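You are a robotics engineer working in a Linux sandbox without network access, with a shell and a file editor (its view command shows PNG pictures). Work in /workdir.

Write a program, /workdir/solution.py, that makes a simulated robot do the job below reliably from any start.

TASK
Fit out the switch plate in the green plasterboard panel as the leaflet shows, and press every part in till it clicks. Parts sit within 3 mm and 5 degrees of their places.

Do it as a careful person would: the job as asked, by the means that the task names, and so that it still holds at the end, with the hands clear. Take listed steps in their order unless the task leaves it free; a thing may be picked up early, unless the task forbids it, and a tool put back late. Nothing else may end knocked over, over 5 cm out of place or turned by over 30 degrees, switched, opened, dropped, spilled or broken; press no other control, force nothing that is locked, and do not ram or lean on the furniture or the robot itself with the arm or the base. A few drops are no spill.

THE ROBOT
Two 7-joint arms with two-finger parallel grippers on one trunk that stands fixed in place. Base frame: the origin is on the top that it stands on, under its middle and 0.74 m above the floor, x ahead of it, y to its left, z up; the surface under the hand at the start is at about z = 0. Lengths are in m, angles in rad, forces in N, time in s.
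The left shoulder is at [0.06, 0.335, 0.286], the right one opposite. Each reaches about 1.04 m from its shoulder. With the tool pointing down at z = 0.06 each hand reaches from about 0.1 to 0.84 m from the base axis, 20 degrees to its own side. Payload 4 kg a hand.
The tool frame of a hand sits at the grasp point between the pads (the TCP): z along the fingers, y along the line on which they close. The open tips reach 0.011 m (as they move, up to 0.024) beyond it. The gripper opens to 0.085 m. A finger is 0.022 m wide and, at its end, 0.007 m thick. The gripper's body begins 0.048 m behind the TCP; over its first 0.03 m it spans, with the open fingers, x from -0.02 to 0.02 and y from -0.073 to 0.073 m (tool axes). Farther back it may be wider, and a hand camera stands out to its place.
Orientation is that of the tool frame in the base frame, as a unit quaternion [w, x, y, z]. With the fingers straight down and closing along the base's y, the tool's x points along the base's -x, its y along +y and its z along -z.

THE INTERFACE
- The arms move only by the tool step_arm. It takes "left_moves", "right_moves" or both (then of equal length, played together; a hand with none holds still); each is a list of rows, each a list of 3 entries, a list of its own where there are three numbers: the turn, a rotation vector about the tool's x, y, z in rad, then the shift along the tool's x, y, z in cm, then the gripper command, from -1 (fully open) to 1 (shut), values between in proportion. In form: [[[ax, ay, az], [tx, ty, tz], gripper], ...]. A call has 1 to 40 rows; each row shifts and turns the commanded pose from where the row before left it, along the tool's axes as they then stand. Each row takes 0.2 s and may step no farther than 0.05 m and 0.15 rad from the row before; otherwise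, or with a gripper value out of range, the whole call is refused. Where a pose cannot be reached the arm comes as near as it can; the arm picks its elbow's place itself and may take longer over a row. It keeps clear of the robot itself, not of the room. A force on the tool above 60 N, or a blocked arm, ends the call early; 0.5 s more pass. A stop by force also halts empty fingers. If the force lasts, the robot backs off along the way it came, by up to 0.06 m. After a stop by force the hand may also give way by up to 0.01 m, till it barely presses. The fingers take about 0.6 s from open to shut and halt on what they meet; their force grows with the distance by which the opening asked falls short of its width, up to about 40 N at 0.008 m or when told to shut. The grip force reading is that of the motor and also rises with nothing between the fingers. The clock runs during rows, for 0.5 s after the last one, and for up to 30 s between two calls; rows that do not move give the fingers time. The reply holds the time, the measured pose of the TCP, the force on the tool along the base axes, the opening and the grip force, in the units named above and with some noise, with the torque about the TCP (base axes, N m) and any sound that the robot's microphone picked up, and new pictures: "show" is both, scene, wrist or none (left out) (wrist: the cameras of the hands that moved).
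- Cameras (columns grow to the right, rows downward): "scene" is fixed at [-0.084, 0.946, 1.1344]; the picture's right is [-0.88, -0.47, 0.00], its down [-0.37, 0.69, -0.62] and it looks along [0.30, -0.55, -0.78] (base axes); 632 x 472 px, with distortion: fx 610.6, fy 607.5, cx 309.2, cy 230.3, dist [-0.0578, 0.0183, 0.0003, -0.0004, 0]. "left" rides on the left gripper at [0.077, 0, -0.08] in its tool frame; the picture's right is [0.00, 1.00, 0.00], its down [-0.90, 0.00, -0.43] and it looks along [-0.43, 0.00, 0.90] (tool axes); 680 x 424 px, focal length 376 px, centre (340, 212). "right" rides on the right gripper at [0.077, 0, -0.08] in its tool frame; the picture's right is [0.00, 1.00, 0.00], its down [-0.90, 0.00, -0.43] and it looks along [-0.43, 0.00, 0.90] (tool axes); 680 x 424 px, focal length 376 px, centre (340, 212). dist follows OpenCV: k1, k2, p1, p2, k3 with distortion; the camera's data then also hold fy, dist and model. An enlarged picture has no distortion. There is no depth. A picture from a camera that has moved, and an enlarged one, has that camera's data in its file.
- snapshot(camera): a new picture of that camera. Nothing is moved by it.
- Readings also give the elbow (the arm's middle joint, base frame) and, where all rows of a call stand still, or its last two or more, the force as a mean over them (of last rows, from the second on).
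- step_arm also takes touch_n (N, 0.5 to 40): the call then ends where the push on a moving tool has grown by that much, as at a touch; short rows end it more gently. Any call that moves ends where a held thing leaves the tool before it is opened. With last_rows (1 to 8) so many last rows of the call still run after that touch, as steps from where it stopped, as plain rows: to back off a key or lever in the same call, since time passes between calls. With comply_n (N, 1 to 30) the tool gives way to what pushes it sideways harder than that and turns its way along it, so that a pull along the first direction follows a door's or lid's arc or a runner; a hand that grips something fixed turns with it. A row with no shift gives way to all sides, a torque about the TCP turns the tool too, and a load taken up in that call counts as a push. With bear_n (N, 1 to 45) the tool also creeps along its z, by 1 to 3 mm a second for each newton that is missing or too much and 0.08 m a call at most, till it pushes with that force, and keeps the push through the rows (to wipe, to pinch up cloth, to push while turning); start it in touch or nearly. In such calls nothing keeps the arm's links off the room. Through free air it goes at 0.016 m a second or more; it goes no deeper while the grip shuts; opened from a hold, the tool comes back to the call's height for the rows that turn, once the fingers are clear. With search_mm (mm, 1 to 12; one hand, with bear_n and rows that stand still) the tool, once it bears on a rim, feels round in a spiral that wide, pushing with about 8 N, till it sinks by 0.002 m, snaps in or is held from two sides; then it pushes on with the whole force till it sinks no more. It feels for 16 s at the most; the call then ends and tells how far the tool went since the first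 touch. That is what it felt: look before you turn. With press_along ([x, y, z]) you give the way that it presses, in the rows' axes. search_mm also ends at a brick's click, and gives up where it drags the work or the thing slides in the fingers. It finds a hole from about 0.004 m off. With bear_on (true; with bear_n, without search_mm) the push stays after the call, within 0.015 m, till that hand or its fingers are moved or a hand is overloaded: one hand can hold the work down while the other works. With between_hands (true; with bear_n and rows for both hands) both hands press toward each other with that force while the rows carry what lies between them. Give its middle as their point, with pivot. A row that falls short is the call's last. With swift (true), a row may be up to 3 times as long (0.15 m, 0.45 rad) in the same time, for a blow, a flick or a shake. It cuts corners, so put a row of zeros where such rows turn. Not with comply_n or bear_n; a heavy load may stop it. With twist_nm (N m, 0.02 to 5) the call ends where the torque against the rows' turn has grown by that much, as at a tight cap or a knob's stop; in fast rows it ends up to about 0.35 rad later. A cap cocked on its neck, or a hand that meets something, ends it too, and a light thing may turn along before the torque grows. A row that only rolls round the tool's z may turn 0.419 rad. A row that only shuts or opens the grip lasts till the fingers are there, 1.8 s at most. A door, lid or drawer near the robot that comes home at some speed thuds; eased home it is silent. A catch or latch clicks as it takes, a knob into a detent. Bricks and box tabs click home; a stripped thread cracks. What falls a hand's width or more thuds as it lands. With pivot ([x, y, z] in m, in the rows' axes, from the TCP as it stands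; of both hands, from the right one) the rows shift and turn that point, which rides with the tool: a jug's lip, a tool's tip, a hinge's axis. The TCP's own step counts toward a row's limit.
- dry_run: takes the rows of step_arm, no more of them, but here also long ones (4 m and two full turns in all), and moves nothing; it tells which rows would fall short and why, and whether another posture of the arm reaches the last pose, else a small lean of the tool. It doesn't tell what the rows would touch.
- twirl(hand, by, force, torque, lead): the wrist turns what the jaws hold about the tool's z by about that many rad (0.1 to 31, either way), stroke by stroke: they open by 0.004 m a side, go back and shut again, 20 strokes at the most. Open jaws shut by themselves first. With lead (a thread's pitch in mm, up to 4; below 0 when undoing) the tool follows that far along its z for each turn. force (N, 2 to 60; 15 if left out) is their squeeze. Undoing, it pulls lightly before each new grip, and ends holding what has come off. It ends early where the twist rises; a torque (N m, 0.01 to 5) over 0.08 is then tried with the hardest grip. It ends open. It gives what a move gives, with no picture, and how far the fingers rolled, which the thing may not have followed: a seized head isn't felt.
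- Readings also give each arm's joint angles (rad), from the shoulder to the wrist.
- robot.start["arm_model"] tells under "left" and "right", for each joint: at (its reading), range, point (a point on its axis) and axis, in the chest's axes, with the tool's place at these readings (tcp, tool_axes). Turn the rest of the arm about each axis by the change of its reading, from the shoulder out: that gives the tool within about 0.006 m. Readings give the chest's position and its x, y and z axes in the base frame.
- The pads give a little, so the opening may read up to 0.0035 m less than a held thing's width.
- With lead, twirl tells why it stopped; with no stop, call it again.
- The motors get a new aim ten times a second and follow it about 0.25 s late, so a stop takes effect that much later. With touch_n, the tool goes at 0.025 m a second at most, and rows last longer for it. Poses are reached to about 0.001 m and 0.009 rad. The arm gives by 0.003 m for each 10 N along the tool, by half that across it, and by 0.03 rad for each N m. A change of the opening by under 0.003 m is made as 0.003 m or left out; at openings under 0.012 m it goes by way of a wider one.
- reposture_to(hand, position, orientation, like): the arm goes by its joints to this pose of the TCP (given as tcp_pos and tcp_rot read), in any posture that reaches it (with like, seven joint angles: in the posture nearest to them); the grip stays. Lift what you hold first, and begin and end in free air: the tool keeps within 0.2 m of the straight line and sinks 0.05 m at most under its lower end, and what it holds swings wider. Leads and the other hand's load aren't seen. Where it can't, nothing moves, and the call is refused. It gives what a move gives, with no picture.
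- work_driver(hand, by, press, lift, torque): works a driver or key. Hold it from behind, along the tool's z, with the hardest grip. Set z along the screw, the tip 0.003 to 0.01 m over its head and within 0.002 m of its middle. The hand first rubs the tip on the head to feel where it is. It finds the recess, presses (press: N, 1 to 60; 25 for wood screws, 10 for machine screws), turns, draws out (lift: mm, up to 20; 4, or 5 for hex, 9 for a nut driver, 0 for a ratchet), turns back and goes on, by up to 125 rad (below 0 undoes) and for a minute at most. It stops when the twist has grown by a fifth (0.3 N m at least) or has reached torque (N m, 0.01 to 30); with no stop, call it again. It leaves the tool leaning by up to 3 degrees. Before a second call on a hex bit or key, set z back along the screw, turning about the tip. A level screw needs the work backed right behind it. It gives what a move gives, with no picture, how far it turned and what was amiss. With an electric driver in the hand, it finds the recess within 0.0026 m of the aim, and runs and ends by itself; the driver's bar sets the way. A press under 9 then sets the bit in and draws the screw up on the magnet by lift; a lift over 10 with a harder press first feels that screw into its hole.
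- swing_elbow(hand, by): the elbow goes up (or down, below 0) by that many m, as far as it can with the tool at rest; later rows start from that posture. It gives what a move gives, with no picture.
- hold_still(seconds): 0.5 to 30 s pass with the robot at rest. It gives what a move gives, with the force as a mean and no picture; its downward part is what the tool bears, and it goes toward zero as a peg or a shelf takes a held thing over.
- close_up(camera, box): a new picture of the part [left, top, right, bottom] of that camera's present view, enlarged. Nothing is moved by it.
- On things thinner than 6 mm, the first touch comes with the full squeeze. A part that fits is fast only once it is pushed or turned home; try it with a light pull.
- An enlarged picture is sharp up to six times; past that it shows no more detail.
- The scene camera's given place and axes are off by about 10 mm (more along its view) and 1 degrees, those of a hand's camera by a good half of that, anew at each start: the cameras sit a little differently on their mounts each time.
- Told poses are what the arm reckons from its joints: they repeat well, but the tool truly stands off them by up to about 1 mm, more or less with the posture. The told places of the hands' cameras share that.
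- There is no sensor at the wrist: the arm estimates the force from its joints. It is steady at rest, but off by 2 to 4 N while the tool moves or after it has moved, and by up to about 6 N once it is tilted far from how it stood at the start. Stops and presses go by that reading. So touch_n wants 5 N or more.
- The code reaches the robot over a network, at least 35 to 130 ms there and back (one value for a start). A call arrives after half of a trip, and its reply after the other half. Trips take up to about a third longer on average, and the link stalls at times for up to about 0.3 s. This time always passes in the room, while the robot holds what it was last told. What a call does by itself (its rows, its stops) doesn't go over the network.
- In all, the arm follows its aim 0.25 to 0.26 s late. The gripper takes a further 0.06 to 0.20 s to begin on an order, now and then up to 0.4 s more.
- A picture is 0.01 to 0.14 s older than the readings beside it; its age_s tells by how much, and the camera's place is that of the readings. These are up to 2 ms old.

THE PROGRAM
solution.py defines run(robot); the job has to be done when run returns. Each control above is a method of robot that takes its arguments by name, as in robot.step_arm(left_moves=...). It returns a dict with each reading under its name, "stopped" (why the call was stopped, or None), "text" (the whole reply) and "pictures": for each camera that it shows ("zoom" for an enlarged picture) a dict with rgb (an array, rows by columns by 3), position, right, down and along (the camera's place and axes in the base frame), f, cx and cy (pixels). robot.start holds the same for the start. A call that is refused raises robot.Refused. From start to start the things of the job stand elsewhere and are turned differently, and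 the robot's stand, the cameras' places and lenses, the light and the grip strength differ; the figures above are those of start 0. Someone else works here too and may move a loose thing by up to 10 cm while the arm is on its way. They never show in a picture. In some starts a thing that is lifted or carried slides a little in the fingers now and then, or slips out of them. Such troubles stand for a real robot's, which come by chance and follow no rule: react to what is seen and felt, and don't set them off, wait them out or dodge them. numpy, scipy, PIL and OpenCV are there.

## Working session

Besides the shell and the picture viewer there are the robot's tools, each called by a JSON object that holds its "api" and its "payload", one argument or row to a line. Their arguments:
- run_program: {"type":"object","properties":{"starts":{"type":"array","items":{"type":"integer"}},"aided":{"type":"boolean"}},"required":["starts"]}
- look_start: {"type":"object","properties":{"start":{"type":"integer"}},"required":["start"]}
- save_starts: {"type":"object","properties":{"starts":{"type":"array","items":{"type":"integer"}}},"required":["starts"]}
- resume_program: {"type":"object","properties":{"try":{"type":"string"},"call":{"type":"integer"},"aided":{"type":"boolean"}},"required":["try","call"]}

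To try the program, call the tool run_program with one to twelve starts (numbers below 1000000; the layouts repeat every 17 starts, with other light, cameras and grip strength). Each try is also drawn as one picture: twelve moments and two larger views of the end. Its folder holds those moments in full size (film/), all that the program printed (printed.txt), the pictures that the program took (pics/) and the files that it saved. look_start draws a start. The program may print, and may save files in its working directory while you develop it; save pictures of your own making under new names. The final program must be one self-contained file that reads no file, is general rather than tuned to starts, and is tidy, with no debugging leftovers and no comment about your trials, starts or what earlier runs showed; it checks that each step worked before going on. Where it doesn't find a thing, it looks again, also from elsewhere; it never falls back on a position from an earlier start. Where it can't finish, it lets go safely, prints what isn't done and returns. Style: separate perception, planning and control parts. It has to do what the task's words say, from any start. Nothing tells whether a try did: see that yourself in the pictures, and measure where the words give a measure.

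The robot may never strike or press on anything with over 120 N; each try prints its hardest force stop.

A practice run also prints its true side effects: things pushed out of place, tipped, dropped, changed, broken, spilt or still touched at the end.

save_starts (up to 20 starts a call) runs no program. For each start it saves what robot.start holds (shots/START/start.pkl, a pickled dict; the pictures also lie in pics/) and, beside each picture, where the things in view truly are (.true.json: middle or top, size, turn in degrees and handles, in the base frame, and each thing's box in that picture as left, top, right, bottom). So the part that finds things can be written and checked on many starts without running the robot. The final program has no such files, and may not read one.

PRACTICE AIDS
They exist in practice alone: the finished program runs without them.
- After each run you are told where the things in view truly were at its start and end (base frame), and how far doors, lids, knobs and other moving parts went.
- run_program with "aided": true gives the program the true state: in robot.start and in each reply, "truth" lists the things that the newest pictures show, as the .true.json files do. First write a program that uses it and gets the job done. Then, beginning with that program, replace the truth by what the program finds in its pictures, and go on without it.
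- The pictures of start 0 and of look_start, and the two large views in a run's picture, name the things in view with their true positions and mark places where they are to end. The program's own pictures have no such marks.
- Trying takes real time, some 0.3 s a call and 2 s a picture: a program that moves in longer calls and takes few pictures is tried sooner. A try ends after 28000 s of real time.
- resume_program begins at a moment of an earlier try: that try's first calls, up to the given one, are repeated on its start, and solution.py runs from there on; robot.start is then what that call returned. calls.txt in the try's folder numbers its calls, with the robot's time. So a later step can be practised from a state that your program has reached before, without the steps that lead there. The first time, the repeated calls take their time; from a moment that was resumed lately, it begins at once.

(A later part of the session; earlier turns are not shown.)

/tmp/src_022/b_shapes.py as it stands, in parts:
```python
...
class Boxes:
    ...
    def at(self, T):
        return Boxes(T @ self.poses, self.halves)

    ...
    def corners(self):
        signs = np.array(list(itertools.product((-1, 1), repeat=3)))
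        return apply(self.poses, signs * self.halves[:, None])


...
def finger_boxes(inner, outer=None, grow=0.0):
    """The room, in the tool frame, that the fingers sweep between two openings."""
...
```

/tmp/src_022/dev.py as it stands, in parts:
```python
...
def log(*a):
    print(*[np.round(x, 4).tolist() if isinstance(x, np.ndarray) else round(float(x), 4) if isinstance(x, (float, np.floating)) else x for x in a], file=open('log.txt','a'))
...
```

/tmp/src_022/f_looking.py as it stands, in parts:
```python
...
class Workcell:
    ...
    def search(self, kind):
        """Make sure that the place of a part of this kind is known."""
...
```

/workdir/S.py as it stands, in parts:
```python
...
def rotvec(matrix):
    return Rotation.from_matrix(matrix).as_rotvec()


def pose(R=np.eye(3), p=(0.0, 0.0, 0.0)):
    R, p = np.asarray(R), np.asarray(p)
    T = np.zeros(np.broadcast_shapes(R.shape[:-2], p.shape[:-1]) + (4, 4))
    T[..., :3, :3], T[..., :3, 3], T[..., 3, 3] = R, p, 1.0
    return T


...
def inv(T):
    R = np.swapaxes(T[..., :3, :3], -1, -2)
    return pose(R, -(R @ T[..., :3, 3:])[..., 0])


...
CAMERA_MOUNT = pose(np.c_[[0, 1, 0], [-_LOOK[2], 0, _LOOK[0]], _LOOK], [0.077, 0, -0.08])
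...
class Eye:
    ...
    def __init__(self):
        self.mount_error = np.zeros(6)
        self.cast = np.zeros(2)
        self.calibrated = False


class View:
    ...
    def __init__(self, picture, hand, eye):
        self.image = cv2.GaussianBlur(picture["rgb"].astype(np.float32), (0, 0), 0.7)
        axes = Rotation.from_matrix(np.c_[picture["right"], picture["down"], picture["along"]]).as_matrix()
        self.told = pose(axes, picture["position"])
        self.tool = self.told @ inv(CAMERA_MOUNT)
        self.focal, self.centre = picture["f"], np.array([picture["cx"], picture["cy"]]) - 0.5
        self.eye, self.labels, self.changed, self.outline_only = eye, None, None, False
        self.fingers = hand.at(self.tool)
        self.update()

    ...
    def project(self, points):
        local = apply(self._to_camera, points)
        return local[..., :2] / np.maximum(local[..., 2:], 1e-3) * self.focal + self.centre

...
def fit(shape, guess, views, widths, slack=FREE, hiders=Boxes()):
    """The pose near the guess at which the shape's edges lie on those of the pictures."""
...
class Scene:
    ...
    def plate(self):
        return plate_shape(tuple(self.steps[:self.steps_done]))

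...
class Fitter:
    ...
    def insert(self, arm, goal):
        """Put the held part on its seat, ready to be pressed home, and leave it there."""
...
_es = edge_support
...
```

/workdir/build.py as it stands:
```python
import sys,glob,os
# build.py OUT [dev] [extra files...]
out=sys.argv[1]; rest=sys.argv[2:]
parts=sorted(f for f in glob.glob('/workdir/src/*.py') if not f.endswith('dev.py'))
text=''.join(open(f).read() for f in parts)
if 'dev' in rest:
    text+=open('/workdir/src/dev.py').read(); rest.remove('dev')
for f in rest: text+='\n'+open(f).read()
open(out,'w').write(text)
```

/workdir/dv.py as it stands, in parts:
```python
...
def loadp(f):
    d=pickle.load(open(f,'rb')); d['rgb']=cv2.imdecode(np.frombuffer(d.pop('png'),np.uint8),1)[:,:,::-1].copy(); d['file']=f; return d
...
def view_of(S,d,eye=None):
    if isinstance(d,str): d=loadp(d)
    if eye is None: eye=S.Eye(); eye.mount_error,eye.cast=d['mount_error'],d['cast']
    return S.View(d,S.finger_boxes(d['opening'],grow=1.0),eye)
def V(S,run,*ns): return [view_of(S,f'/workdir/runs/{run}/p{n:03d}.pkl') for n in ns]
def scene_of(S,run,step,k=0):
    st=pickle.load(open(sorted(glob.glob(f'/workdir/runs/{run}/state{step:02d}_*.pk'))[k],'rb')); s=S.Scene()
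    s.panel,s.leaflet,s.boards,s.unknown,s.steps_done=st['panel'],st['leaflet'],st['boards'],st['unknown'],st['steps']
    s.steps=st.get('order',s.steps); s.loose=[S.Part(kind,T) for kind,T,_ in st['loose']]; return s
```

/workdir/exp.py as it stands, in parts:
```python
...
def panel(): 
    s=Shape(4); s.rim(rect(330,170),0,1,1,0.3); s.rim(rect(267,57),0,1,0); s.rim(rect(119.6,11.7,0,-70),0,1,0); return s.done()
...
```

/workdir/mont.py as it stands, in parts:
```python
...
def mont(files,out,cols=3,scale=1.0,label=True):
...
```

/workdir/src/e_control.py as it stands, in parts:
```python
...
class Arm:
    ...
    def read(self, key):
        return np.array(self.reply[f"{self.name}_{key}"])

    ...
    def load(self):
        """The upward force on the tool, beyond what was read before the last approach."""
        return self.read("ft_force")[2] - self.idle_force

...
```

View /workdir/v/a.jpg

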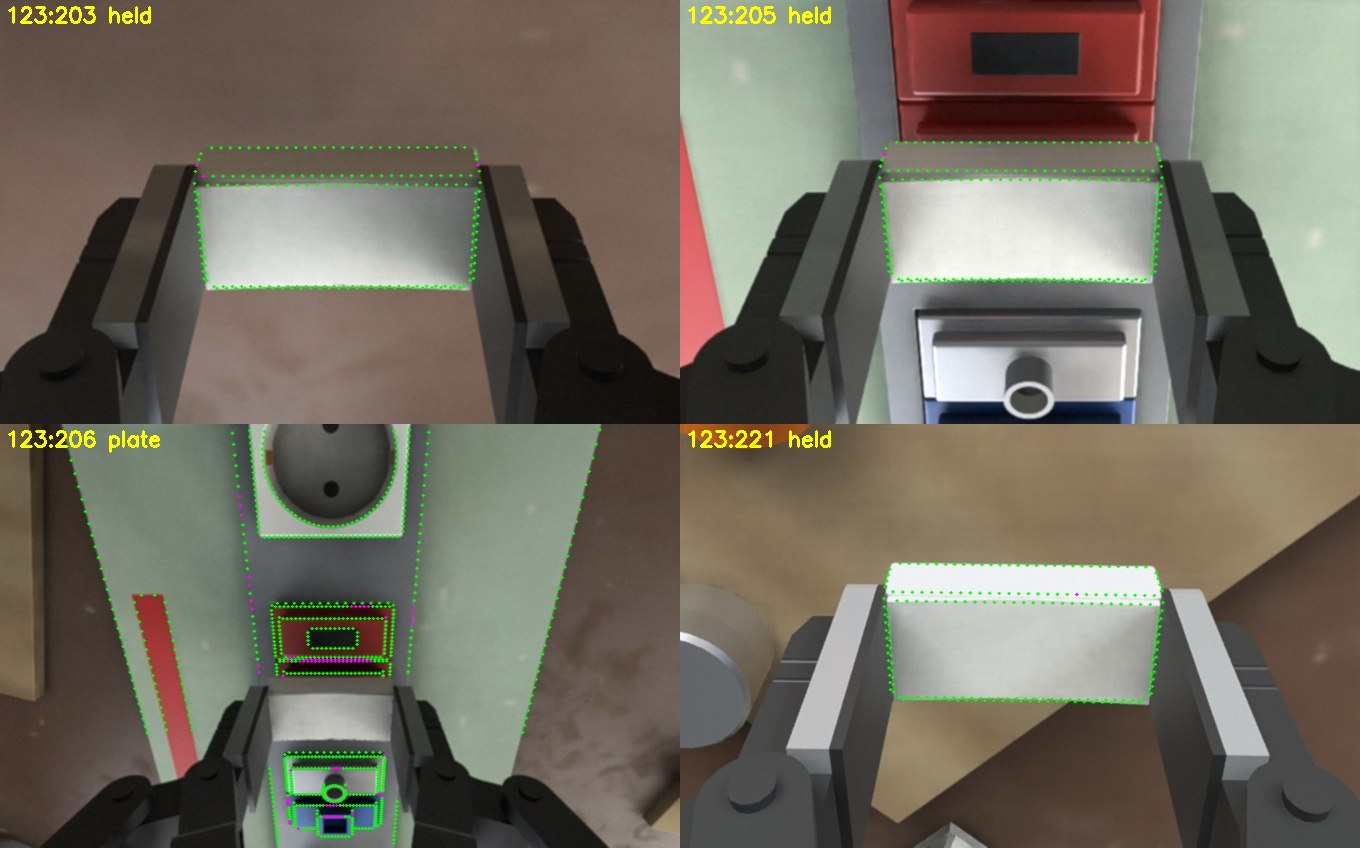

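```bash
cd /workdir; export OMP_NUM_THREADS=1 OPENBLAS_NUM_THREADS=1
cat > /tmp/m13.py <<'E'
import glob,re,pickle,numpy as np
np.set_printoptions(suppress=True,linewidth=200,precision=1)
for run in sorted(glob.glob('/workdir/runs/02[012]_start*')):
    L=open(run+'/log.txt').read().split('\n'); cal={}; sh={'left':[],'right':[]}; sd={'left':[],'right':[]}; arm=None; first=False
    for l in L:
        if l.startswith('calibrated'): cal[l.split()[1]]=np.array(eval(re.search(r'\[.*?\]',l).group()))
        if l.startswith('plan '): arm=l.split()[1]; first=True
        if l.startswith('held') and first: sh[arm].append(eval(l.split('shift')[1])); first=False
        if 'set down' in l: sd[arm].append(eval(l.split('down')[1])[2])
    for h in cal:
        if len(sh[h])<3: continue
        d=next(d for d in (pickle.load(open(f'{run}/p{n:03d}.pkl','rb')) for n in range(1,30)) if d['hand']==h)
        m=np.median(sh[h],0)
        print(run[-12:],h[0],'f %.1f'%d['f'],d['cx'],d['cy'],[k for k in ('fy','dist') if k in d],'mount',cal[h]*1000,'held',m,'along %.1f'%(m@[-0.43,0,0.9]),'setdown',np.round(np.median(sd[h]),1) if sd[h] else None,len(sh[h]))
E
python3 /tmp/m13.py
```

```text
020_start100 r f 375.7 340.0 212.0 [] mount [ 0.9  6.9  4.  -1.9 -5.   6.8] held [-0.7  0.1  0.8] along 1.0 setdown -1.0 8
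020_start100 l f 375.7 340.0 212.0 [] mount [ -6.    5.   -7.    4.8   2.6 -17.3] held [ 1.   0.3 -1.2] along -1.5 setdown 1.8 14
020_start102 r f 375.7 340.0 212.0 [] mount [ 9.   2.1 -0.3  3.6  2.5 -1.3] held [-0.5 -0.1  0.3] along 0.5 setdown None 7
020_start102 l f 375.7 340.0 212.0 [] mount [-1.4 -5.1  9.7  2.5  3.1 -5.3] held [-0.8  0.2  0.9] along 1.2 setdown -0.6 14
020_start104 r f 375.7 340.0 212.0 [] mount [ -0.8 -14.2  -1.5   3.3  -0.9 -14.5] held [ 0.2  0.  -0.9] along -0.9 setdown 0.3 9
020_start104 l f 375.7 340.0 212.0 [] mount [-5.8  6.3  3.2  3.  -2.9  8.1] held [-0.4 -0.2  0.7] along 0.8 setdown -1.0 12
020_start106 r f 375.7 340.0 212.0 [] mount [ 0.7 -3.7  0.4  4.5 -0.1  2.3] held [ 0.2 -0.5  0.4] along 0.3 setdown None 9
020_start106 l f 375.7 340.0 212.0 [] mount [-3.1  0.   3.5  0.4 -3.5 -0. ] held [-0.6  0.1  1.2] along 1.3 setdown -1.5 13
020_start107 r f 375.7 340.0 212.0 [] mount [-1.9 -8.3 -2.9 -1.4 -2.  13.3] held [-0.4 -0.2  0.5] along 0.6 setdown -1.1 7
020_start107 l f 375.7 340.0 212.0 [] mount [ 10.7   1.  -12.9   0.2   0.6  -0. ] held [-0.6  0.1  1.2] along 1.3 setdown -0.6 15
020_start108 r f 375.7 340.0 212.0 [] mount [ 2.7  0.  -8.1  1.  -3.2 -5.4] held [-0.8  0.4  0.2] along 0.5 setdown None 6
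020_start108 l f 375.7 340.0 212.0 [] mount [-10.4   4.9  -4.6  -2.5   4.    8.6] held [-0.3  0.   0.7] along 0.8 setdown -0.6 17
020_start109 r f 375.7 340.0 212.0 [] mount [ 2.8 -0.9 -2.1  2.3 -0.1  1.8] held [-0.8 -0.1  0.5] along 0.8 setdown None 7
020_start109 l f 375.7 340.0 212.0 [] mount [-8.3  3.5 -6.7 -0.5 -0.2  8.8] held [-0.8 -0.   1.2] along 1.4 setdown -1.0 15
020_start111 l f 375.7 340.0 212.0 [] mount [ -2.8   4.2  -2.4   4.3   1.9 -11.3] held [-0.8 -0.   0.8] along 1.1 setdown -0.7 7
021_start101 r f 375.7 340.0 212.0 [] mount [-2.2 -7.7  3.4  0.1  0.5 -3.3] held [-0.5  0.1 -0.5] along -0.2 setdown None 6
021_start101 l f 375.7 340.0 212.0 [] mount [ 6.2  1.3 -5.3  2.7  0.2 -0.8] held [-1.1 -0.2  1.5] along 1.8 setdown -1.1 14
021_start111 r f 375.7 340.0 212.0 [] mount [-0.  -1.8  1.5  3.7  5.7  3.9] held [-0.6  0.1  0.5] along 0.7 setdown None 7
021_start111 l f 375.7 340.0 212.0 [] mount [ -2.7   3.9  -1.1   4.5   1.9 -11.4] held [-0.9 -0.2  1.7] along 1.9 setdown -0.2 16
021_start112 r f 375.7 340.0 212.0 [] mount [-0.2  0.7  0.6  0.6  1.   7.7] held [-0.3  0.2 -0.4] along -0.2 setdown None 6
021_start112 l f 375.7 340.0 212.0 [] mount [ 2.5  1.3  1.9  2.3 -8.2  0.9] held [-1.1  0.   1.3] along 1.7 setdown -0.7 16
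021_start113 r f 375.7 340.0 212.0 [] mount [-4.4  7.4  7.4 -2.5  3.3  0. ] held [-0.2 -0.2 -0.1] along -0.0 setdown None 8
021_start113 l f 375.7 340.0 212.0 [] mount [  4.9   2.2 -17.5  -0.9  -1.3  -7.2] held [-0.6  0.3  1.4] along 1.5 setdown -1.3 16
021_start114 r f 375.7 340.0 212.0 [] mount [-12.4   2.3  -7.4   3.8  -5.1   0.4] held [-1.5 -0.3  0.4] along 1.0 setdown None 8
021_start114 l f 375.7 340.0 212.0 [] mount [-4.3  5.9  9.4  0.5 -2.3  7.9] held [-0.7 -0.1  1.2] along 1.3 setdown -1.0 15
021_start116 r f 375.7 340.0 212.0 [] mount [ 5.8 -2.3  3.8 -5.8  0.5 -6.6] held [-1.   0.1  0. ] along 0.4 setdown None 6
021_start116 l f 375.7 340.0 212.0 [] mount [-4.   0.1 -1.3  0.1 -7.3  0. ] held [-0.9  0.1  1.2] along 1.5 setdown -0.5 15
021_start120 r f 375.7 340.0 212.0 [] mount [-0.4 -5.1 -2.  -1.3 -1.5  5.9] held [-0.4 -0.  -0.2] along -0.0 setdown 0.0 9
021_start120 l f 375.7 340.0 212.0 [] mount [-7.6  8.4 -2.5 -4.3  3.4 -4.2] held [-0.4 -0.1  0.7] along 0.8 setdown -0.8 15
021_start122 r f 375.7 340.0 212.0 [] mount [-2.   3.7  3.5 -3.1 -1.2  4.2] held [-0.3  0.1 -0. ] along 0.1 setdown 0.3 10
021_start122 l f 375.7 340.0 212.0 [] mount [-0.7 -8.5  5.  -0.4  0.1 -6.5] held [-0.6  0.   1.5] along 1.6 setdown -0.5 12
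021_start127 r f 375.7 340.0 212.0 [] mount [-9.  -2.2 -9.5  1.4  0.   5.1] held [-1.  -0.1  0.9] along 1.3 setdown None 6
021_start127 l f 375.7 340.0 212.0 [] mount [ -3.4  -6.6  -4.3  -4.9   0.8 -14.1] held [-0.3  0.2 -0. ] along 0.1 setdown -0.4 15
021_start129 r f 375.7 340.0 212.0 [] mount [  3.9 -10.2   3.8   0.8   3.   11.7] held [-0.4  0.2  0.2] along 0.4 setdown -0.3 6
021_start129 l f 375.7 340.0 212.0 [] mount [-4.9 -6.8  1.5  1.9 -1.2  2.8] held [-0.7  0.1  0.9] along 1.1 setdown -0.8 17
021_start130 r f 375.7 340.0 212.0 [] mount [ 5.3 -5.9  2.3 -5.1 -3.1 -0.8] held [-0.5 -0.2  0.1] along 0.3 setdown None 7
021_start130 l f 375.7 340.0 212.0 [] mount [-7.1 10.3  5.1  2.7  1.9  1.1] held [-1.  -0.1  1.1] along 1.4 setdown -0.8 15
022_start115 r f 375.7 340.0 212.0 [] mount [-4.4 -3.   2.2 -0.2 -1.8  6.1] held [-0.9  0.   0.3] along 0.7 setdown None 8
022_start115 l f 375.7 340.0 212.0 [] mount [ 1.4 -6.4 -0.8  2.  -2.2 21.5] held [-0.9 -0.1  0.9] along 1.2 setdown -0.6 13
022_start117 r f 375.7 340.0 212.0 [] mount [-1.3 -5.2  9.4  0.2  5.   2.5] held [-0.7  0.  -0. ] along 0.3 setdown -0.2 9
022_start117 l f 375.7 340.0 212.0 [] mount [19.   2.  -4.8 -4.8  3.9  7.2] held [-1.1  0.1  1.1] along 1.4 setdown -1.0 14
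022_start118 r f 375.7 340.0 212.0 [] mount [-5.2  1.9  0.8  3.5 -3.6  1.1] held [-0.5 -0.1 -0.1] along 0.1 setdown None 8
022_start118 l f 375.7 340.0 212.0 [] mount [-2.4 -1.2  2.5  2.7  3.3  0.5] held [-0.8 -0.   1.4] along 1.6 setdown -0.5 13
022_start119 r f 375.7 340.0 212.0 [] mount [ 5.3  2.  -4.2  3.4 -0.   7.4] held [-0.1  0.3  0.3] along 0.3 setdown None 7
022_start119 l f 375.7 340.0 212.0 [] mount [-0.4 -3.8 -4.1  1.6 -0.3 -3.6] held [-0.5  0.4  1.6] along 1.7 setdown -1.2 14
022_start121 r f 375.7 340.0 212.0 [] mount [-8.1 -4.2 -1.8  0.7 -1.3  6.8] held [-1.6 -0.1  0.7] along 1.3 setdown -0.1 9
022_start121 l f 375.7 340.0 212.0 [] mount [ 9.7  8.4 -6.9 -0.2  2.5  7.1] held [-0.7  0.1  1. ] along 1.2 setdown -0.9 11
022_start123 l f 375.7 340.0 212.0 [] mount [ -2.7   1.2   2.    3.1  -0.7 -18.1] held [ 1.2  0.  -2.6] along -2.9 setdown 4.0 24
022_start124 r f 375.7 340.0 212.0 [] mount [ 5.1  2.2  1.6 -2.2  1.6 -7.3] held [-0.1 -0.1  0.2] along 0.2 setdown 0.6 8
022_start124 l f 375.7 340.0 212.0 [] mount [ 0.3 10.3 -3.7 -0.8 -4.1  0.7] held [-0.7 -0.3  1.4] along 1.6 setdown -0.8 14
022_start125 r f 375.7 340.0 212.0 [] mount [-6.1  2.   7.5  0.3 -0.6 -2.4] held [-0.   0.1 -0.1] along -0.0 setdown None 8
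022_start125 l f 375.7 340.0 212.0 [] mount [ 1.2 -4.8 -0.5  0.1 -2.7  0.9] held [-0.9 -0.1  1.6] along 1.9 setdown -0.9 17
022_start126 r f 375.7 340.0 212.0 [] mount [-0.1 13.  -0.9 -0.7 -4.9  4.7] held [-0.8  0.2  0.1] along 0.5 setdown None 7
022_start126 l f 375.7 340.0 212.0 [] mount [ 8.9 10.2 -2.6  4.1 -0.7 -7.2] held [-1.   0.2  1.5] along 1.8 setdown -2.5 12
022_start128 r f 375.7 340.0 212.0 [] mount [-0.  -0.9  8.4  0.4 -0.5 -5. ] held [-0.5  0.2 -0.1] along 0.2 setdown None 7
022_start128 l f 375.7 340.0 212.0 [] mount [ 7.   1.1 -7.  -8.4  0.8 -5.3] held [-1.2  0.1  0.8] along 1.3 setdown -1.0 16
022_start131 r f 375.7 340.0 212.0 [] mount [ 2.1 -1.4 -2.3 -4.5 -4.7 -7.1] held [-1.3 -0.4  0.7] along 1.2 setdown None 8
022_start131 l f 375.7 340.0 212.0 [] mount [ 4.8 -1.1  3.7 -0.2 -1.8  2. ] held [-0.8  0.   1.4] along 1.6 setdown -1.0 17
022_start132 r f 375.7 340.0 212.0 [] mount [ 3.9 -3.2  4.  -1.2  3.3  5.9] held [-0.9 -0.1  0.4] along 0.7 setdown 1.5 10
022_start132 l f 375.7 340.0 212.0 [] mount [-2.1  1.9 -2.2 -1.6 -8.7  2.2] held [-0.9  0.1  0.6] along 0.9 setdown -1.4 12
```

```bash
cd /workdir; export OMP_NUM_THREADS=1 OPENBLAS_NUM_THREADS=1; python3 build.py S.py dev
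cat > /tmp/m14.py <<'E'
import sys; sys.path.insert(0,'/workdir')
import S; from S import *; from dv import *
import re
def compare(run,a,b):
    # image registration of the zoomed picture a against the plain picture b: scale about the principal point, near (fingers, part) and far (plate)
    da,db=loadp(f'{run}/p{a:03d}.pkl'),loadp(f'{run}/p{b:03d}.pkl')
    s=db['f']/da['f']
    M=np.array([[s,0,db['cx']-.5-s*(da['cx']-.5)],[0,s,db['cy']-.5-s*(da['cy']-.5)]],np.float32)
    ga,gb=[cv2.cvtColor(d['rgb'],cv2.COLOR_RGB2GRAY).astype(np.float32) for d in (da,db)]
    ga=cv2.GaussianBlur(ga,(0,0),0.6/s)
    cc,W=cv2.findTransformECC(ga,gb,M.copy(),cv2.MOTION_AFFINE,(3,100,1e-6),None,1)
    c=np.array([da['cx']-.5,da['cy']-.5,1])
    print(run[-12:],a,b,da['hand'],da['tag'],db['tag'],'mount z %.1f'%(da['mount_error'][5]*1000),'told diff',np.round((np.array(da['position'])-db['position'])*1000,2),'zoom %.2f'%(1/s),'cc %.3f'%cc,'scale',np.round(np.diag(W[:,:2])/s,4),'shift',np.round(W@c-M@c,2))
for run in ['runs/022_start123','runs/020_start100','runs/021_start127','runs/020_start104','runs/021_start111','runs/022_start115','runs/022_start124']:
    L=[l.split() for l in open(run+'/log.txt')]
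    pairs=[(int(x[1]),int(y[1])) for x,y in zip(L,L[1:]) if x and y and x[0]=='held' and y[0]=='plate' and L[L.index(x)-1][0]=='plate']
    for a,b in pairs[1:3]+pairs[-2:]:
        try: compare(run,a,b)
        except Exception as e: print(run,a,b,str(e)[:50])
E
python3 /tmp/m14.py
```

```text
Traceback (most recent call last):
  File "/tmp/m14.py", line 16, in <module>
    pairs=[(int(x[1]),int(y[1])) for x,y in zip(L,L[1:]) if x and y and x[0]=='held' and y[0]=='plate' and L[L.index(x)-1][0]=='plate']
                                                                                                           ~~~~~~~~~~~~~~~^^^
IndexError: list index out of range
```

```bash
cd /workdir; export OMP_NUM_THREADS=1 OPENBLAS_NUM_THREADS=1; sed -i "s/L=\[l.split() for l in open(run+'\/log.txt')\]/L=[l.split() for l in open(run+'\/log.txt') if l.strip()]/" /tmp/m14.py; python3 /tmp/m14.py
```

```text
022_start123 80 81 left held plate mount z -18.1 told diff [ 0.   0.  -0.2] zoom 2.12 cc 0.993 scale [0.9999 1.0001] shift [0.22 0.05]
022_start123 100 101 left held plate mount z -18.1 told diff [-0.1  0.  -0.1] zoom 2.07 cc 0.997 scale [0.999  0.9975] shift [-0.11  0.36]
022_start123 453 454 left held plate mount z -18.1 told diff [-0.2  0.  -0.1] zoom 2.19 cc 0.991 scale [1.0006 1.0036] shift [ 0.29 -0.16]
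022_start123 457 458 left held plate mount z -18.1 told diff [-0.1  0.1 -0.1] zoom 2.19 cc 0.991 scale [1.0006 1.0015] shift [0.25 0.03]
020_start100 81 82 left held plate mount z -17.3 told diff [-0.1  0.1 -0.2] zoom 2.13 cc 0.987 scale [0.9993 1.0005] shift [ 0.19 -0.07]
020_start100 101 102 left held plate mount z -17.3 told diff [ 0.   0.1 -0.1] zoom 2.12 cc 0.993 scale [0.9994 0.9987] shift [-0.09  0.17]
020_start100 224 225 right held plate mount z 6.8 told diff [-0.1  0.  -0.1] zoom 2.19 cc 0.995 scale [0.9984 0.9986] shift [-0.3   0.28]
020_start100 234 235 right held plate mount z 6.8 told diff [-0.1  0.  -0.2] zoom 2.55 cc 0.995 scale [0.9988 0.9997] shift [-0.12  0.13]
021_start127 81 82 left held plate mount z -14.1 told diff [0.2 0.1 0.2] zoom 2.12 cc 0.989 scale [1.0006 1.0002] shift [-0.31  0.28]
021_start127 101 102 left held plate mount z -14.1 told diff [ 0.  -0.2  0.2] zoom 2.11 cc 0.994 scale [1.0003 0.9996] shift [0.46 0.14]
021_start127 219 220 right held plate mount z 5.1 told diff [ 0.   0.  -0.1] zoom 2.20 cc 0.994 scale [0.9987 1.0003] shift [-0.05  0.12]
021_start127 229 230 right held plate mount z 5.1 told diff [ 0.   0.  -0.1] zoom 2.60 cc 0.995 scale [0.9993 0.9996] shift [-0.02  0.13]
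020_start104 81 82 left held plate mount z 8.1 told diff [ 0.1 -0.1  0.1] zoom 1.80 cc 0.988 scale [1.0015 1.0018] shift [-0.21 -0.19]
020_start104 101 102 left held plate mount z 8.1 told diff [0.  0.1 0.1] zoom 1.77 cc 0.994 scale [0.9998 1.0002] shift [-0.02 -0.03]
020_start104 218 219 right held plate mount z -14.5 told diff [-0.1  0.   0. ] zoom 2.52 cc 0.976 scale [1.0011 1.0008] shift [-0.12  0.35]
020_start104 228 229 right held plate mount z -14.5 told diff [0. 0. 0.] zoom 3.01 cc 0.993 scale [1.0005 1.0036] shift [ 0.02 -0.01]
021_start111 84 85 left held plate mount z -11.4 told diff [-0.1  0.  -0.1] zoom 2.08 cc 0.995 scale [0.999  1.0017] shift [ 0.03 -0.17]
021_start111 104 105 left held plate mount z -11.4 told diff [-0.1 -0.1 -0.2] zoom 2.09 cc 0.996 scale [0.9989 0.9988] shift [-0.01  0.08]
021_start111 266 267 right held plate mount z 3.9 told diff [0.  0.1 0.1] zoom 2.23 cc 0.994 scale [1.0016 1.0021] shift [-0.1   0.12]
021_start111 276 277 right held plate mount z 3.9 told diff [0.1 0.  0. ] zoom 2.62 cc 0.994 scale [0.9997 0.9991] shift [0.25 0.08]
022_start115 80 81 right held plate mount z 6.1 told diff [-0.1  0.  -0.1] zoom 1.80 cc 0.993 scale [0.9988 1.0006] shift [ 0.1  -0.07]
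022_start115 95 96 left held plate mount z 21.5 told diff [ 0.   0.  -0.1] zoom 1.59 cc 0.991 scale [0.9992 0.9992] shift [0.05 0.08]
022_start115 218 219 right held plate mount z 6.1 told diff [-0.1  0.  -0.2] zoom 2.20 cc 0.991 scale [0.9983 0.9977] shift [-0.14  0.52]
022_start115 228 229 right held plate mount z 6.1 told diff [ 0.   0.1 -0.3] zoom 2.60 cc 0.996 scale [0.9988 1.0025] shift [-0.01 -0.35]
022_start124 85 86 right held plate mount z -7.3 told diff [-0.1  0.  -0.1] zoom 1.99 cc 0.995 scale [0.9994 1.0005] shift [-0.16 -0.06]
022_start124 105 106 left held plate mount z 0.7 told diff [ 0.  -0.1  0.1] zoom 1.88 cc 0.996 scale [1.0002 1.0007] shift [-0.14 -0.07]
022_start124 219 220 right held plate mount z -7.3 told diff [ 0.   0.  -0.1] zoom 2.42 cc 0.993 scale [0.9993 1.0004] shift [0.02 0.08]
022_start124 229 230 right held plate mount z -7.3 told diff [-0.1  0.2 -0.1] zoom 2.86 cc 0.992 scale [0.998  0.9996] shift [-0.62  0.03]
```

```bash
cd /workdir; export OMP_NUM_THREADS=1 OPENBLAS_NUM_THREADS=1
cat > /tmp/m15.py <<'E'
import sys; sys.path.insert(0,'/workdir')
import S; from S import *; from dv import *
for run in ['022_start123','020_start100','021_start111','022_start124']:
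    L=[l.split() for l in open('runs/'+run+'/log.txt') if l.strip()]
    step=0; out=[]
    for l in L:
        if l[0]=='====': step=int(l[2])
        if l[0] in('plate','CHECK') and 2<=step<=5:
            n=int([x for x in l if x.isdigit()][0]); d=loadp(f'runs/{run}/p{n:03d}.pkl')
            if d['hand']!='left': continue
            sc=scene_of(S,run,step); v=view_of(S,d); P=sc.plate()
            T=fit(P,sc.panel,[v],(3,2,2,1.5,1,1,.7,.5,.4,.3),(1e-4,1e-4,1,.05,.05,.05))
            out.append((round(v.origin[2]*1000-60),round(T[2,3]*1000-60,1),round(S._es(P,T,[v]),2)))
    print(run,d['mount_error'][5],sorted(out))
ims=[]
for run in ['022_start123','020_start100','021_start127','021_start111','022_start124','022_start115']:
    d=next(d for d in (loadp(f'runs/{run}/p{n:03d}.pkl') for n in range(25,40)) if d['hand']=='left'); v=view_of(S,d); im=bgr(d,f"{run} {d['mount_error'][5]*1000:.1f}")
    for c in finger_boxes(d['opening']).at(v.tool).corners():
        cv2.polylines(im,[cv2.convexHull(np.int32(v.project(c)*8))],True,(0,255,0),1,cv2.LINE_AA,3)
    cv2.putText(im,f"{run} {d['mount_error'][5]*1000:.1f}",(250,260),0,0.6,(0,255,255),2)
    ims.append(im[230:])
mont(ims,'/workdir/v/a.jpg',2,1)
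E
python3 /tmp/m15.py; sed -n 255,290p src/b_shapes.py
```

```text
022_start123 -0.018059561515691953 [(148, np.float64(-0.8), np.float64(0.71)), (148, np.float64(-0.4), np.float64(0.8)), (152, np.float64(-0.3), np.float64(0.74)), (153, np.float64(-0.5), np.float64(0.72)), (161, np.float64(-0.5), np.float64(0.75)), (161, np.float64(-0.3), np.float64(0.76)), (162, np.float64(-0.5), np.float64(0.84)), (162, np.float64(-0.0), np.float64(0.71)), (168, np.float64(-0.7), np.float64(0.68)), (168, np.float64(-0.2), np.float64(0.76)), (172, np.float64(-0.5), np.float64(0.77)), (173, np.float64(-0.6), np.float64(0.69)), (281, np.float64(-0.5), np.float64(0.8)), (282, np.float64(-0.5), np.float64(0.73)), (282, np.float64(-0.5), np.float64(0.77)), (289, np.float64(-0.7), np.float64(0.8))]
020_start100 -0.01730165026807468 [(152, np.float64(-0.1), np.float64(0.84)), (152, np.float64(0.0), np.float64(0.83)), (157, np.float64(0.3), np.float64(0.68)), (159, np.float64(0.0), np.float64(0.65)), (164, np.float64(-0.2), np.float64(0.87)), (165, np.float64(-0.2), np.float64(0.72)), (165, np.float64(-0.1), np.float64(0.74)), (165, np.float64(-0.1), np.float64(0.84)), (171, np.float64(-0.2), np.float64(0.83)), (172, np.float64(-0.2), np.float64(0.8)), (177, np.float64(0.0), np.float64(0.58)), (179, np.float64(0.1), np.float64(0.58)), (282, np.float64(-0.7), np.float64(0.87)), (291, np.float64(-0.2), np.float64(0.83)), (292, np.float64(-0.4), np.float64(0.8)), (292, np.float64(-0.2), np.float64(0.77))]
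021_start111 -0.011374976819645933 [(149, np.float64(-0.3), np.float64(0.82)), (152, np.float64(-0.1), np.float64(0.77)), (155, np.float64(0.0), np.float64(0.6)), (157, np.float64(0.0), np.float64(0.63)), (161, np.float64(-0.1), np.float64(0.7)), (161, np.float64(-0.1), np.float64(0.78)), (162, np.float64(-0.1), np.float64(0.82)), (163, np.float64(0.2), np.float64(0.72)), (170, np.float64(-0.2), np.float64(0.69)), (172, np.float64(0.1), np.float64(0.76)), (175, np.float64(0.0), np.float64(0.57)), (177, np.float64(-0.2), np.float64(0.59)), (282, np.float64(-0.6), np.float64(0.83)), (289, np.float64(-0.3), np.float64(0.74)), (289, np.float64(-0.2), np.float64(0.77)), (290, np.float64(-0.2), np.float64(0.7))]
022_start124 0.0007214455917448606 [(139, np.float64(-0.6), np.float64(0.81)), (142, np.float64(-0.2), np.float64(0.7)), (144, np.float64(-0.3), np.float64(0.69)), (147, np.float64(-0.5), np.float64(0.78)), (147, np.float64(-0.3), np.float64(0.77)), (148, np.float64(-0.5), np.float64(0.7)), (160, np.float64(-0.6), np.float64(0.78)), (162, np.float64(-0.4), np.float64(0.69)), (164, np.float64(-0.6), np.float64(0.61)), (275, np.float64(-0.2), np.float64(0.73)), (275, np.float64(-0.1), np.float64(0.76)), (276, np.float64(-0.2), np.float64(0.69))]
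# The gripper: how far the finger tips reach beyond the TCP at each opening.
OPENINGS = np.array([0, 8.8, 17.2, 25.2, 34.4, 42.4, 51.2, 59.2, 68.4, 76.4, 85.2]) * MM
TIP_REACH = np.array([23.8, 24.3, 24.2, 23.9, 23.2, 22.3, 20.8, 19.1, 16.8, 14.2, 10.8]) * MM
FULL_OPENING = OPENINGS[-1]
FINGER_WIDTH = 22 * MM
_LOOK = unit(np.array([-0.43, 0.0, 0.9028]))
CAMERA_MOUNT = pose(np.c_[[0, 1, 0], [-_LOOK[2], 0, _LOOK[0]], _LOOK], [0.077, 0, -0.08])
HAND_BODY = Boxes.spanning((-20, 20, -73, 73, -78, -45), (-40, 40, -45, 45, -145, -75),
                           (-48, 48, -48, 48, -360, -145), (20, 105, -40, 40, -130, -68))


def tip_reach(opening):
    return float(np.interp(opening, OPENINGS, TIP_REACH))


def finger_boxes(inner, outer=None, grow=0.0):
    """The room, in the tool frame, that the fingers sweep between two openings."""
    outer = inner if outer is None else outer
    a, b, tip = inner / 2 / MM - grow, outer / 2 / MM + grow, tip_reach(inner) / MM + grow
    spans = []
    for sign in (-1, 1):
        for half, thick, z0, z1 in ((11, 7.5, -40, 0), (11, 15.5, -42, -7), (14, 35, -65, -36)):
            spans.append((-half - grow, half + grow, sign * a, sign * (b + thick), tip + z0, tip + z1))
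    return Boxes.spanning(*spans)


def hand_boxes(inner, outer=None):
    return finger_boxes(inner, outer) + HAND_BODY
```

View /workdir/v/a.jpg

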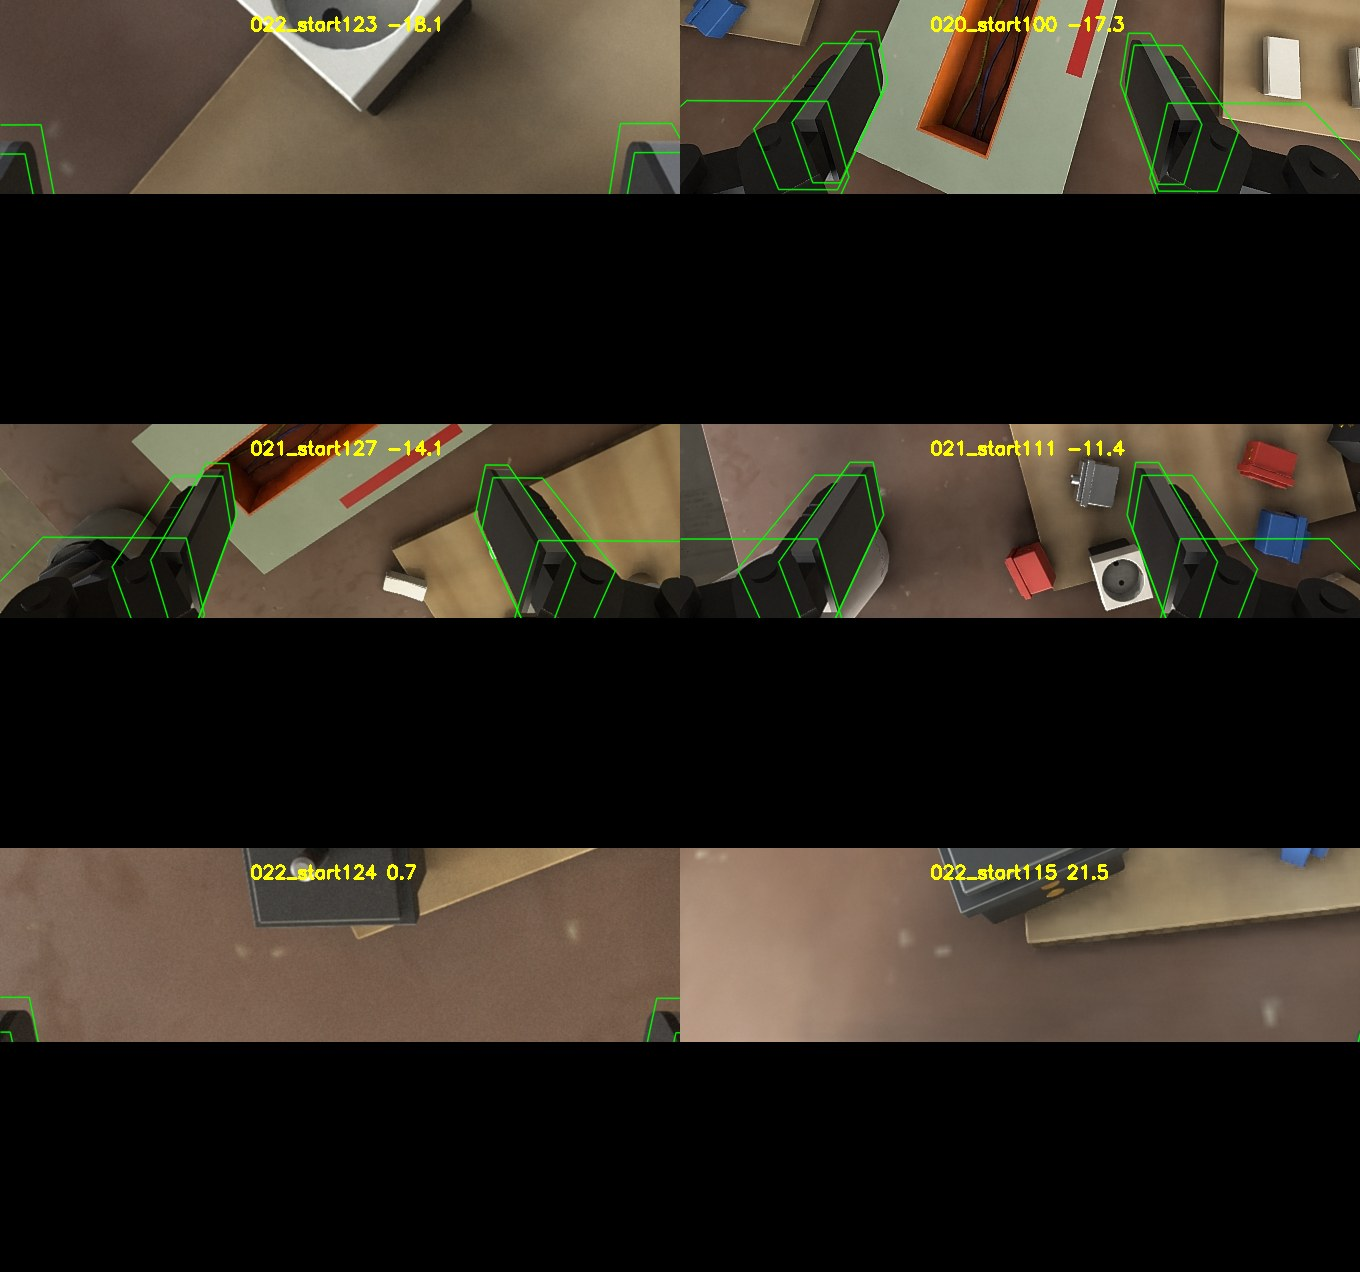

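```bash
cd /workdir; export OMP_NUM_THREADS=1 OPENBLAS_NUM_THREADS=1
cat > /tmp/m16.py <<'E'
import sys; sys.path.insert(0,'/workdir')
import S; from S import *; from dv import *
for run in sorted(glob.glob('runs/02[012]_start*')):
    for h in ('left','right'):
        out=[]
        for n in range(1,45):
            try: d=pickle.load(open(f'{run}/p{n:03d}.pkl','rb'))
            except Exception: break
            if d['hand']!=h: continue
            r=d['reading']; tcp=pose(Rotation.from_quat(np.roll(r[h+'_tcp_rot'],-1)).as_matrix(),r[h+'_tcp_pos'])
            told=pose(Rotation.from_matrix(np.c_[d['right'],d['down'],d['along']]).as_matrix(),d['position'])
            E=inv(tcp@CAMERA_MOUNT)@told; out.append(np.r_[rotvec(E[:3,:3]),E[:3,3]]*1000); z=d['mount_error'][5]
        if out:
            m=np.median(out,0)
            if np.abs(m[3:]).max()>0.4 or np.abs(m[:3]).max()>1.5 or run.endswith('124'): print(run[-12:],h,round(z*1000,1),np.round(m,2),np.round(np.std(out,0),2))
E
python3 /tmp/m16.py; grep -n "CAMERA_MOUNT\|\.tool\b" src/*.py | cut -c1-170
```

```text
020_start100 left -17.3 [-0.4  -0.39 -0.51  0.06 -0.22  3.08] [1.06 0.85 0.77 0.35 0.4  0.19]
020_start100 right 6.8 [-0.15  0.31 -0.1  -0.1  -0.04  0.47] [0.93 0.75 0.54 0.29 0.3  0.16]
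020_start101 right -3.4 [-0.32  0.17 -0.02 -0.    0.04  0.45] [0.98 0.89 0.69 0.27 0.18 0.18]
020_start102 left -5.3 [-0.98  0.77  2.23 -0.21 -0.03 -0.1 ] [1.58 1.96 1.25 0.28 0.25 0.2 ]
020_start102 right -1.3 [ 0.55  0.09  2.98 -0.05  0.01  0.4 ] [1.88 1.75 0.65 0.18 0.24 0.18]
020_start103 right 8.7 [ 0.01 -0.01  0.57 -0.08 -0.08  0.61] [1.11 0.83 0.61 0.2  0.22 0.14]
020_start104 right -14.5 [-0.37  0.05 -1.06  0.06 -0.    2.04] [0.56 0.98 1.03 0.27 0.23 0.21]
020_start107 right 13.3 [-0.52 -0.49  0.68  0.06 -0.03  0.4 ] [1.32 1.14 0.82 0.26 0.23 0.18]
020_start108 right -5.4 [-0.36 -0.15  1.25  0.05 -0.14  0.49] [1.22 1.63 0.96 0.25 0.2  0.16]
020_start109 right 1.8 [-0.73  0.31 -0.87  0.02 -0.07  0.55] [0.95 1.09 0.71 0.28 0.21 0.17]
020_start110 right -0.2 [-0.61  0.28  0.52 -0.09 -0.03  0.55] [0.85 1.42 0.75 0.26 0.28 0.18]
020_start111 right 3.8 [-2.39  0.26 -0.21 -0.01 -0.17  0.42] [2.04 2.28 0.95 0.29 0.26 0.18]
021_start101 right -3.3 [-0.39 -0.55 -0.37 -0.06  0.09  0.48] [0.82 0.95 1.13 0.25 0.32 0.23]
021_start111 right 3.9 [-2.18 -0.05 -0.07 -0.04 -0.13  0.42] [1.95 2.22 0.9  0.22 0.18 0.19]
021_start112 left 0.9 [-1.54  0.66 -0.58  0.26 -0.1  -0.09] [1.33 1.07 0.85 0.32 0.32 0.14]
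021_start112 right 7.7 [-0.08  0.31 -0.91 -0.1  -0.06  0.44] [1.66 0.76 0.96 0.22 0.19 0.13]
021_start113 left -7.2 [-0.11  0.35 -1.   -0.52  0.05 -0.13] [0.84 0.86 0.82 0.33 0.35 0.18]
021_start113 right 0.0 [-0.12 -0.06 -0.89  0.13 -0.    0.59] [0.8  0.73 0.64 0.21 0.24 0.14]
021_start115 left 0.0 [ 0.95 -0.62  1.46 -0.47  0.26 -0.05] [0.83 0.75 0.82 0.17 0.24 0.19]
021_start115 right 6.3 [ 0.38 -0.16  1.15 -0.21  0.    0.56] [1.05 1.48 0.88 0.27 0.19 0.15]
021_start116 right -6.6 [-0.55  0.42 -0.52 -0.11 -0.16  0.43] [0.95 1.23 1.01 0.22 0.15 0.16]
021_start120 right 5.9 [-0.63  0.2  -1.02  0.12 -0.08  0.48] [0.84 1.03 0.65 0.24 0.26 0.17]
021_start127 left -14.1 [ 0.12  0.4  -0.2  -0.29 -0.12  0.76] [1.14 1.14 0.95 0.35 0.34 0.22]
021_start127 right 5.1 [ 0.08  0.13  0.33 -0.04 -0.05  0.44] [1.32 0.84 0.83 0.29 0.27 0.19]
021_start129 right 11.7 [ 0.27  0.16  1.08 -0.03  0.13  0.44] [1.6  1.66 0.97 0.2  0.24 0.24]
021_start130 left 1.1 [ 0.23 -0.39 -1.    0.43 -0.11 -0.06] [1.22 1.17 0.91 0.31 0.38 0.18]
021_start130 right -0.8 [-0.92  0.24 -0.57 -0.2  -0.04  0.51] [0.82 0.85 0.75 0.26 0.23 0.2 ]
022_start115 right 6.1 [ 0.15 -0.15  1.13 -0.1  -0.13  0.57] [1.02 1.18 0.95 0.17 0.31 0.2 ]
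022_start117 right 2.5 [-0.55 -0.57 -0.52 -0.22 -0.06  0.51] [1.29 0.96 0.62 0.22 0.22 0.12]
022_start118 right 1.1 [-0.11 -0.25  1.06  0.17  0.05  0.49] [0.84 0.7  0.86 0.35 0.23 0.21]
022_start119 right 7.4 [-0.32 -1.02  1.09  0.03  0.06  0.49] [1.18 1.2  0.79 0.27 0.2  0.17]
022_start121 right 6.8 [-0.47 -0.11 -0.66  0.01  0.19  0.64] [0.72 1.1  0.85 0.21 0.34 0.17]
022_start123 left -18.1 [-0.67  0.16  0.71  0.21 -0.09  4.75] [0.92 1.02 0.8  0.29 0.33 0.15]
022_start123 right 2.1 [ 0.18  0.32  0.86 -0.07 -0.08  0.53] [1.01 0.92 0.9  0.22 0.23 0.19]
022_start124 left 0.7 [ 0.71 -0.44 -0.01 -0.45  0.39 -0.22] [1.16 1.   0.92 0.34 0.34 0.15]
022_start124 right -7.3 [-0.66 -0.31  0.31 -0.07  0.07  0.47] [1.7  1.23 0.74 0.27 0.33 0.16]
022_start125 right -2.4 [-0.01 -0.    0.51 -0.04  0.02  0.48] [1.07 1.04 0.66 0.17 0.16 0.26]
022_start126 right 4.7 [-0.57 -0.3   1.58  0.09  0.03  0.55] [1.26 1.41 0.86 0.24 0.22 0.15]
022_start128 right -5.0 [ 0.09  0.17  0.82 -0.17 -0.02  0.46] [0.93 0.69 0.97 0.23 0.2  0.16]
022_start131 right -7.1 [-0.27 -0.15 -0.59 -0.05  0.04  0.45] [0.96 0.61 0.66 0.19 0.19 0.2 ]
022_start132 right 5.9 [-0.33  0.37  0.42  0.12 -0.02  0.41] [1.1  1.84 1.12 0.23 0.31 0.14]
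src/b_shapes.py:261:CAMERA_MOUNT = pose(np.c_[[0, 1, 0], [-_LOOK[2], 0, _LOOK[0]], _LOOK], [0.077, 0, -0.08])
src/c1_edges.py:31:        self.tool = self.told @ inv(CAMERA_MOUNT)
src/c1_edges.py:34:        self.fingers = hand.at(self.tool)
src/c3_search.py:220:        guesses = view.tool @ pads @ shift(x, 0, z) @ turn("y", swing) @ inv(pads) @ expected
src/c3_search.py:228:    return edge_support(shape, T, [view]), inv(view.tool) @ T
src/d1_kinematics.py:133:    cameras = T @ CAMERA_MOUNT
src/d1_kinematics.py:141:    sight = (poses @ CAMERA_MOUNT)[:, :3, 2]
src/e_control.py:174:            x, y, depth = apply(inv(nudge(self.aim @ CAMERA_MOUNT, self.eye.mount_error)), point)
src/f_looking.py:158:            arm.travel(scene.panel @ inv(panel_then) @ view.tool, scene.obstacles())
```

```bash
cd /workdir; export OMP_NUM_THREADS=1 OPENBLAS_NUM_THREADS=1
cat > /tmp/m17.py <<'E'
import sys,re,collections; sys.path.insert(0,'/workdir')
import S; from S import *; from dv import *
R=collections.defaultdict(list); H=collections.defaultdict(list); CNT=collections.Counter()
for run in sorted(glob.glob(sys.argv[1])):
    if run.endswith('022_start123'): continue
    L=open(run+'/log.txt').read().split('\n'); first=False
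    for i,l in enumerate(L):
        if l.startswith('===='): step=int(l.split()[2]); kind=' '.join(l.split()[3:-1])
        if l.startswith('plan '): arm=l.split()[1]; first=True
        if l.startswith('held') and first: H[kind,arm].append(eval(l.split('shift')[1])); first=False
        if l.startswith('plate') or l.startswith('held'): n=int(l.split()[1])
        if l.startswith('  pushed'): CNT[kind,arm]+=1
        if l.startswith('  SEARCHED'):
            d=pickle.load(open(f'{run}/p{n:03d}.pkl','rb')); sc=scene_of(S,run.split('/')[1],max(step,1))
            o=np.array(eval(re.search(r'\[.*?\]',l).group())); o2=np.array(eval(re.search(r'\[.*?\]',[x for x in L[i-3:i] if x.startswith('  pushed')][0]).group()))
            w=sc.panel[:3,:3]@np.r_[o[:2],0]; t=d['aim'][:3,:3].T@w
            R[kind,arm].append((round(float(t[0]),1),round(float(t[1]),1),round(float(o2[2]-o[2]),1)))
for k in sorted(CNT): print(k,CNT[k],'held',np.round(np.median(H[k],0),1),'searched',R[k])
E
python3 /tmp/m17.py 'runs/02[012]_start*'
```

```text
('aerial module', 'left') 29 held [-1.  -0.   1.1] searched [(-1.0, -0.4, 6.8), (-1.1, -1.3, 1.0), (-0.2, -0.3, 6.2), (-1.5, 0.0, 6.4), (0.7, -0.0, 6.2), (-0.3, -0.6, 6.8), (0.5, -0.8, 5.9), (-1.7, 1.0, 0.0), (-0.5, 0.8, 6.5), (0.1, 2.1, 6.5), (-1.1, -0.6, 7.3), (0.1, -0.4, 6.7), (-0.8, 0.5, 5.8)]
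('data module', 'left') 27 held [-1.   0.1  1.3] searched [(-1.0, -0.6, 6.1), (0.5, 0.9, 6.6), (-0.2, -0.4, 11.2), (-1.4, -0.4, 6.7), (-0.9, -1.0, 6.4), (-2.3, 0.4, 6.5), (-0.8, -0.3, 6.5), (-0.9, 0.2, 6.2), (-0.3, -1.1, 6.0), (-0.8, -1.3, 6.5), (-1.5, -0.3, 6.6)]
('data module', 'right') 2 held [-1.6 -0.2  0.2] searched [(-0.2, 0.5, 5.9), (-0.5, -0.9, 6.3)]
('dimmer', 'left') 24 held [-0.8  0.   1.3] searched []
('dimmer', 'right') 5 held [-1.  -0.2 -0.2] searched []
('dimmer cover', 'left') 1 held [-1.1 -0.3  0.9] searched []
('dimmer cover', 'right') 28 held [-0.5  0.  -0. ] searched []
('dust stopper', 'right') 29 held [-0.9 -0.1  1. ] searched [(-0.3, -0.3, 11.1), (-1.3, -0.6, 11.9)]
('front frame', 'right') 29 held [ 0.1  0.  -0.8] searched []
('knob', 'right') 29 held [-0.4  0.  -0.7] searched [(0.0, 0.3, 4.7), (-0.1, 0.0, 5.1)]
('rocker', 'left') 46 held [-0.3  0.1  1.1] searched [(1.8, 0.3, 3.1), (1.2, 0.5, 2.2)]
('rocker', 'right') 22 held [-0.3 -0.2  0.2] searched [(-1.3, 0.1, 3.0)]
('round-hole cover', 'left') 5 held [-0.4  0.4  1.5] searched [(-0.9, 0.1, 4.5), (-1.7, 0.2, 6.1)]
('round-hole cover', 'right') 24 held [-1.1 -0.   0.4] searched [(-1.3, 0.5, 3.4), (-1.6, -0.3, 5.8), (-1.2, 0.6, 5.0), (-1.9, 0.7, 4.4)]
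('socket', 'left') 26 held [-0.5  0.2  0.8] searched [(1.1, -0.0, -0.3)]
('socket', 'right') 5 held [-0.6  0.1 -0.3] searched []
('square-hole cover', 'left') 3 held [-0.1  0.   0.5] searched []
('square-hole cover', 'right') 26 held [-0.8  0.1  0.3] searched [(-2.0, 0.5, 3.0)]
('support frame', 'left') 31 held [-0.2 -0.2  0.4] searched [(-2.6, 3.6, 0.8), (-2.1, 0.1, 3.4)]
('switch', 'left') 49 held [-0.9 -0.   1.2] searched [(1.0, 0.3, 6.2), (-1.4, -0.3, 6.7), (-1.4, -0.4, 6.6), (0.9, 0.1, 6.6), (0.2, -0.1, 6.5), (-0.5, -0.3, 6.6), (-0.9, 0.1, 6.9), (-0.5, -0.1, 6.2), (-0.3, -0.3, 10.8), (-0.2, 0.1, 10.6), (-0.5, -0.0, 6.2), (0.6, 0.5, 7.3), (0.3, 0.7, 6.8), (-0.9, -0.8, 6.3), (-0.1, -1.3, 5.8), (-0.3, -0.1, 6.4), (-0.8, 0.0, 6.7)]
('switch', 'right') 10 held [-0.8 -0.   0.8] searched [(-0.3, 0.6, 7.0), (-2.5, 1.1, 6.4), (-1.3, 0.1, 6.8), (-0.4, 0.5, 6.0), (-0.0, 0.2, 7.1), (-0.9, 1.1, 6.5)]
```

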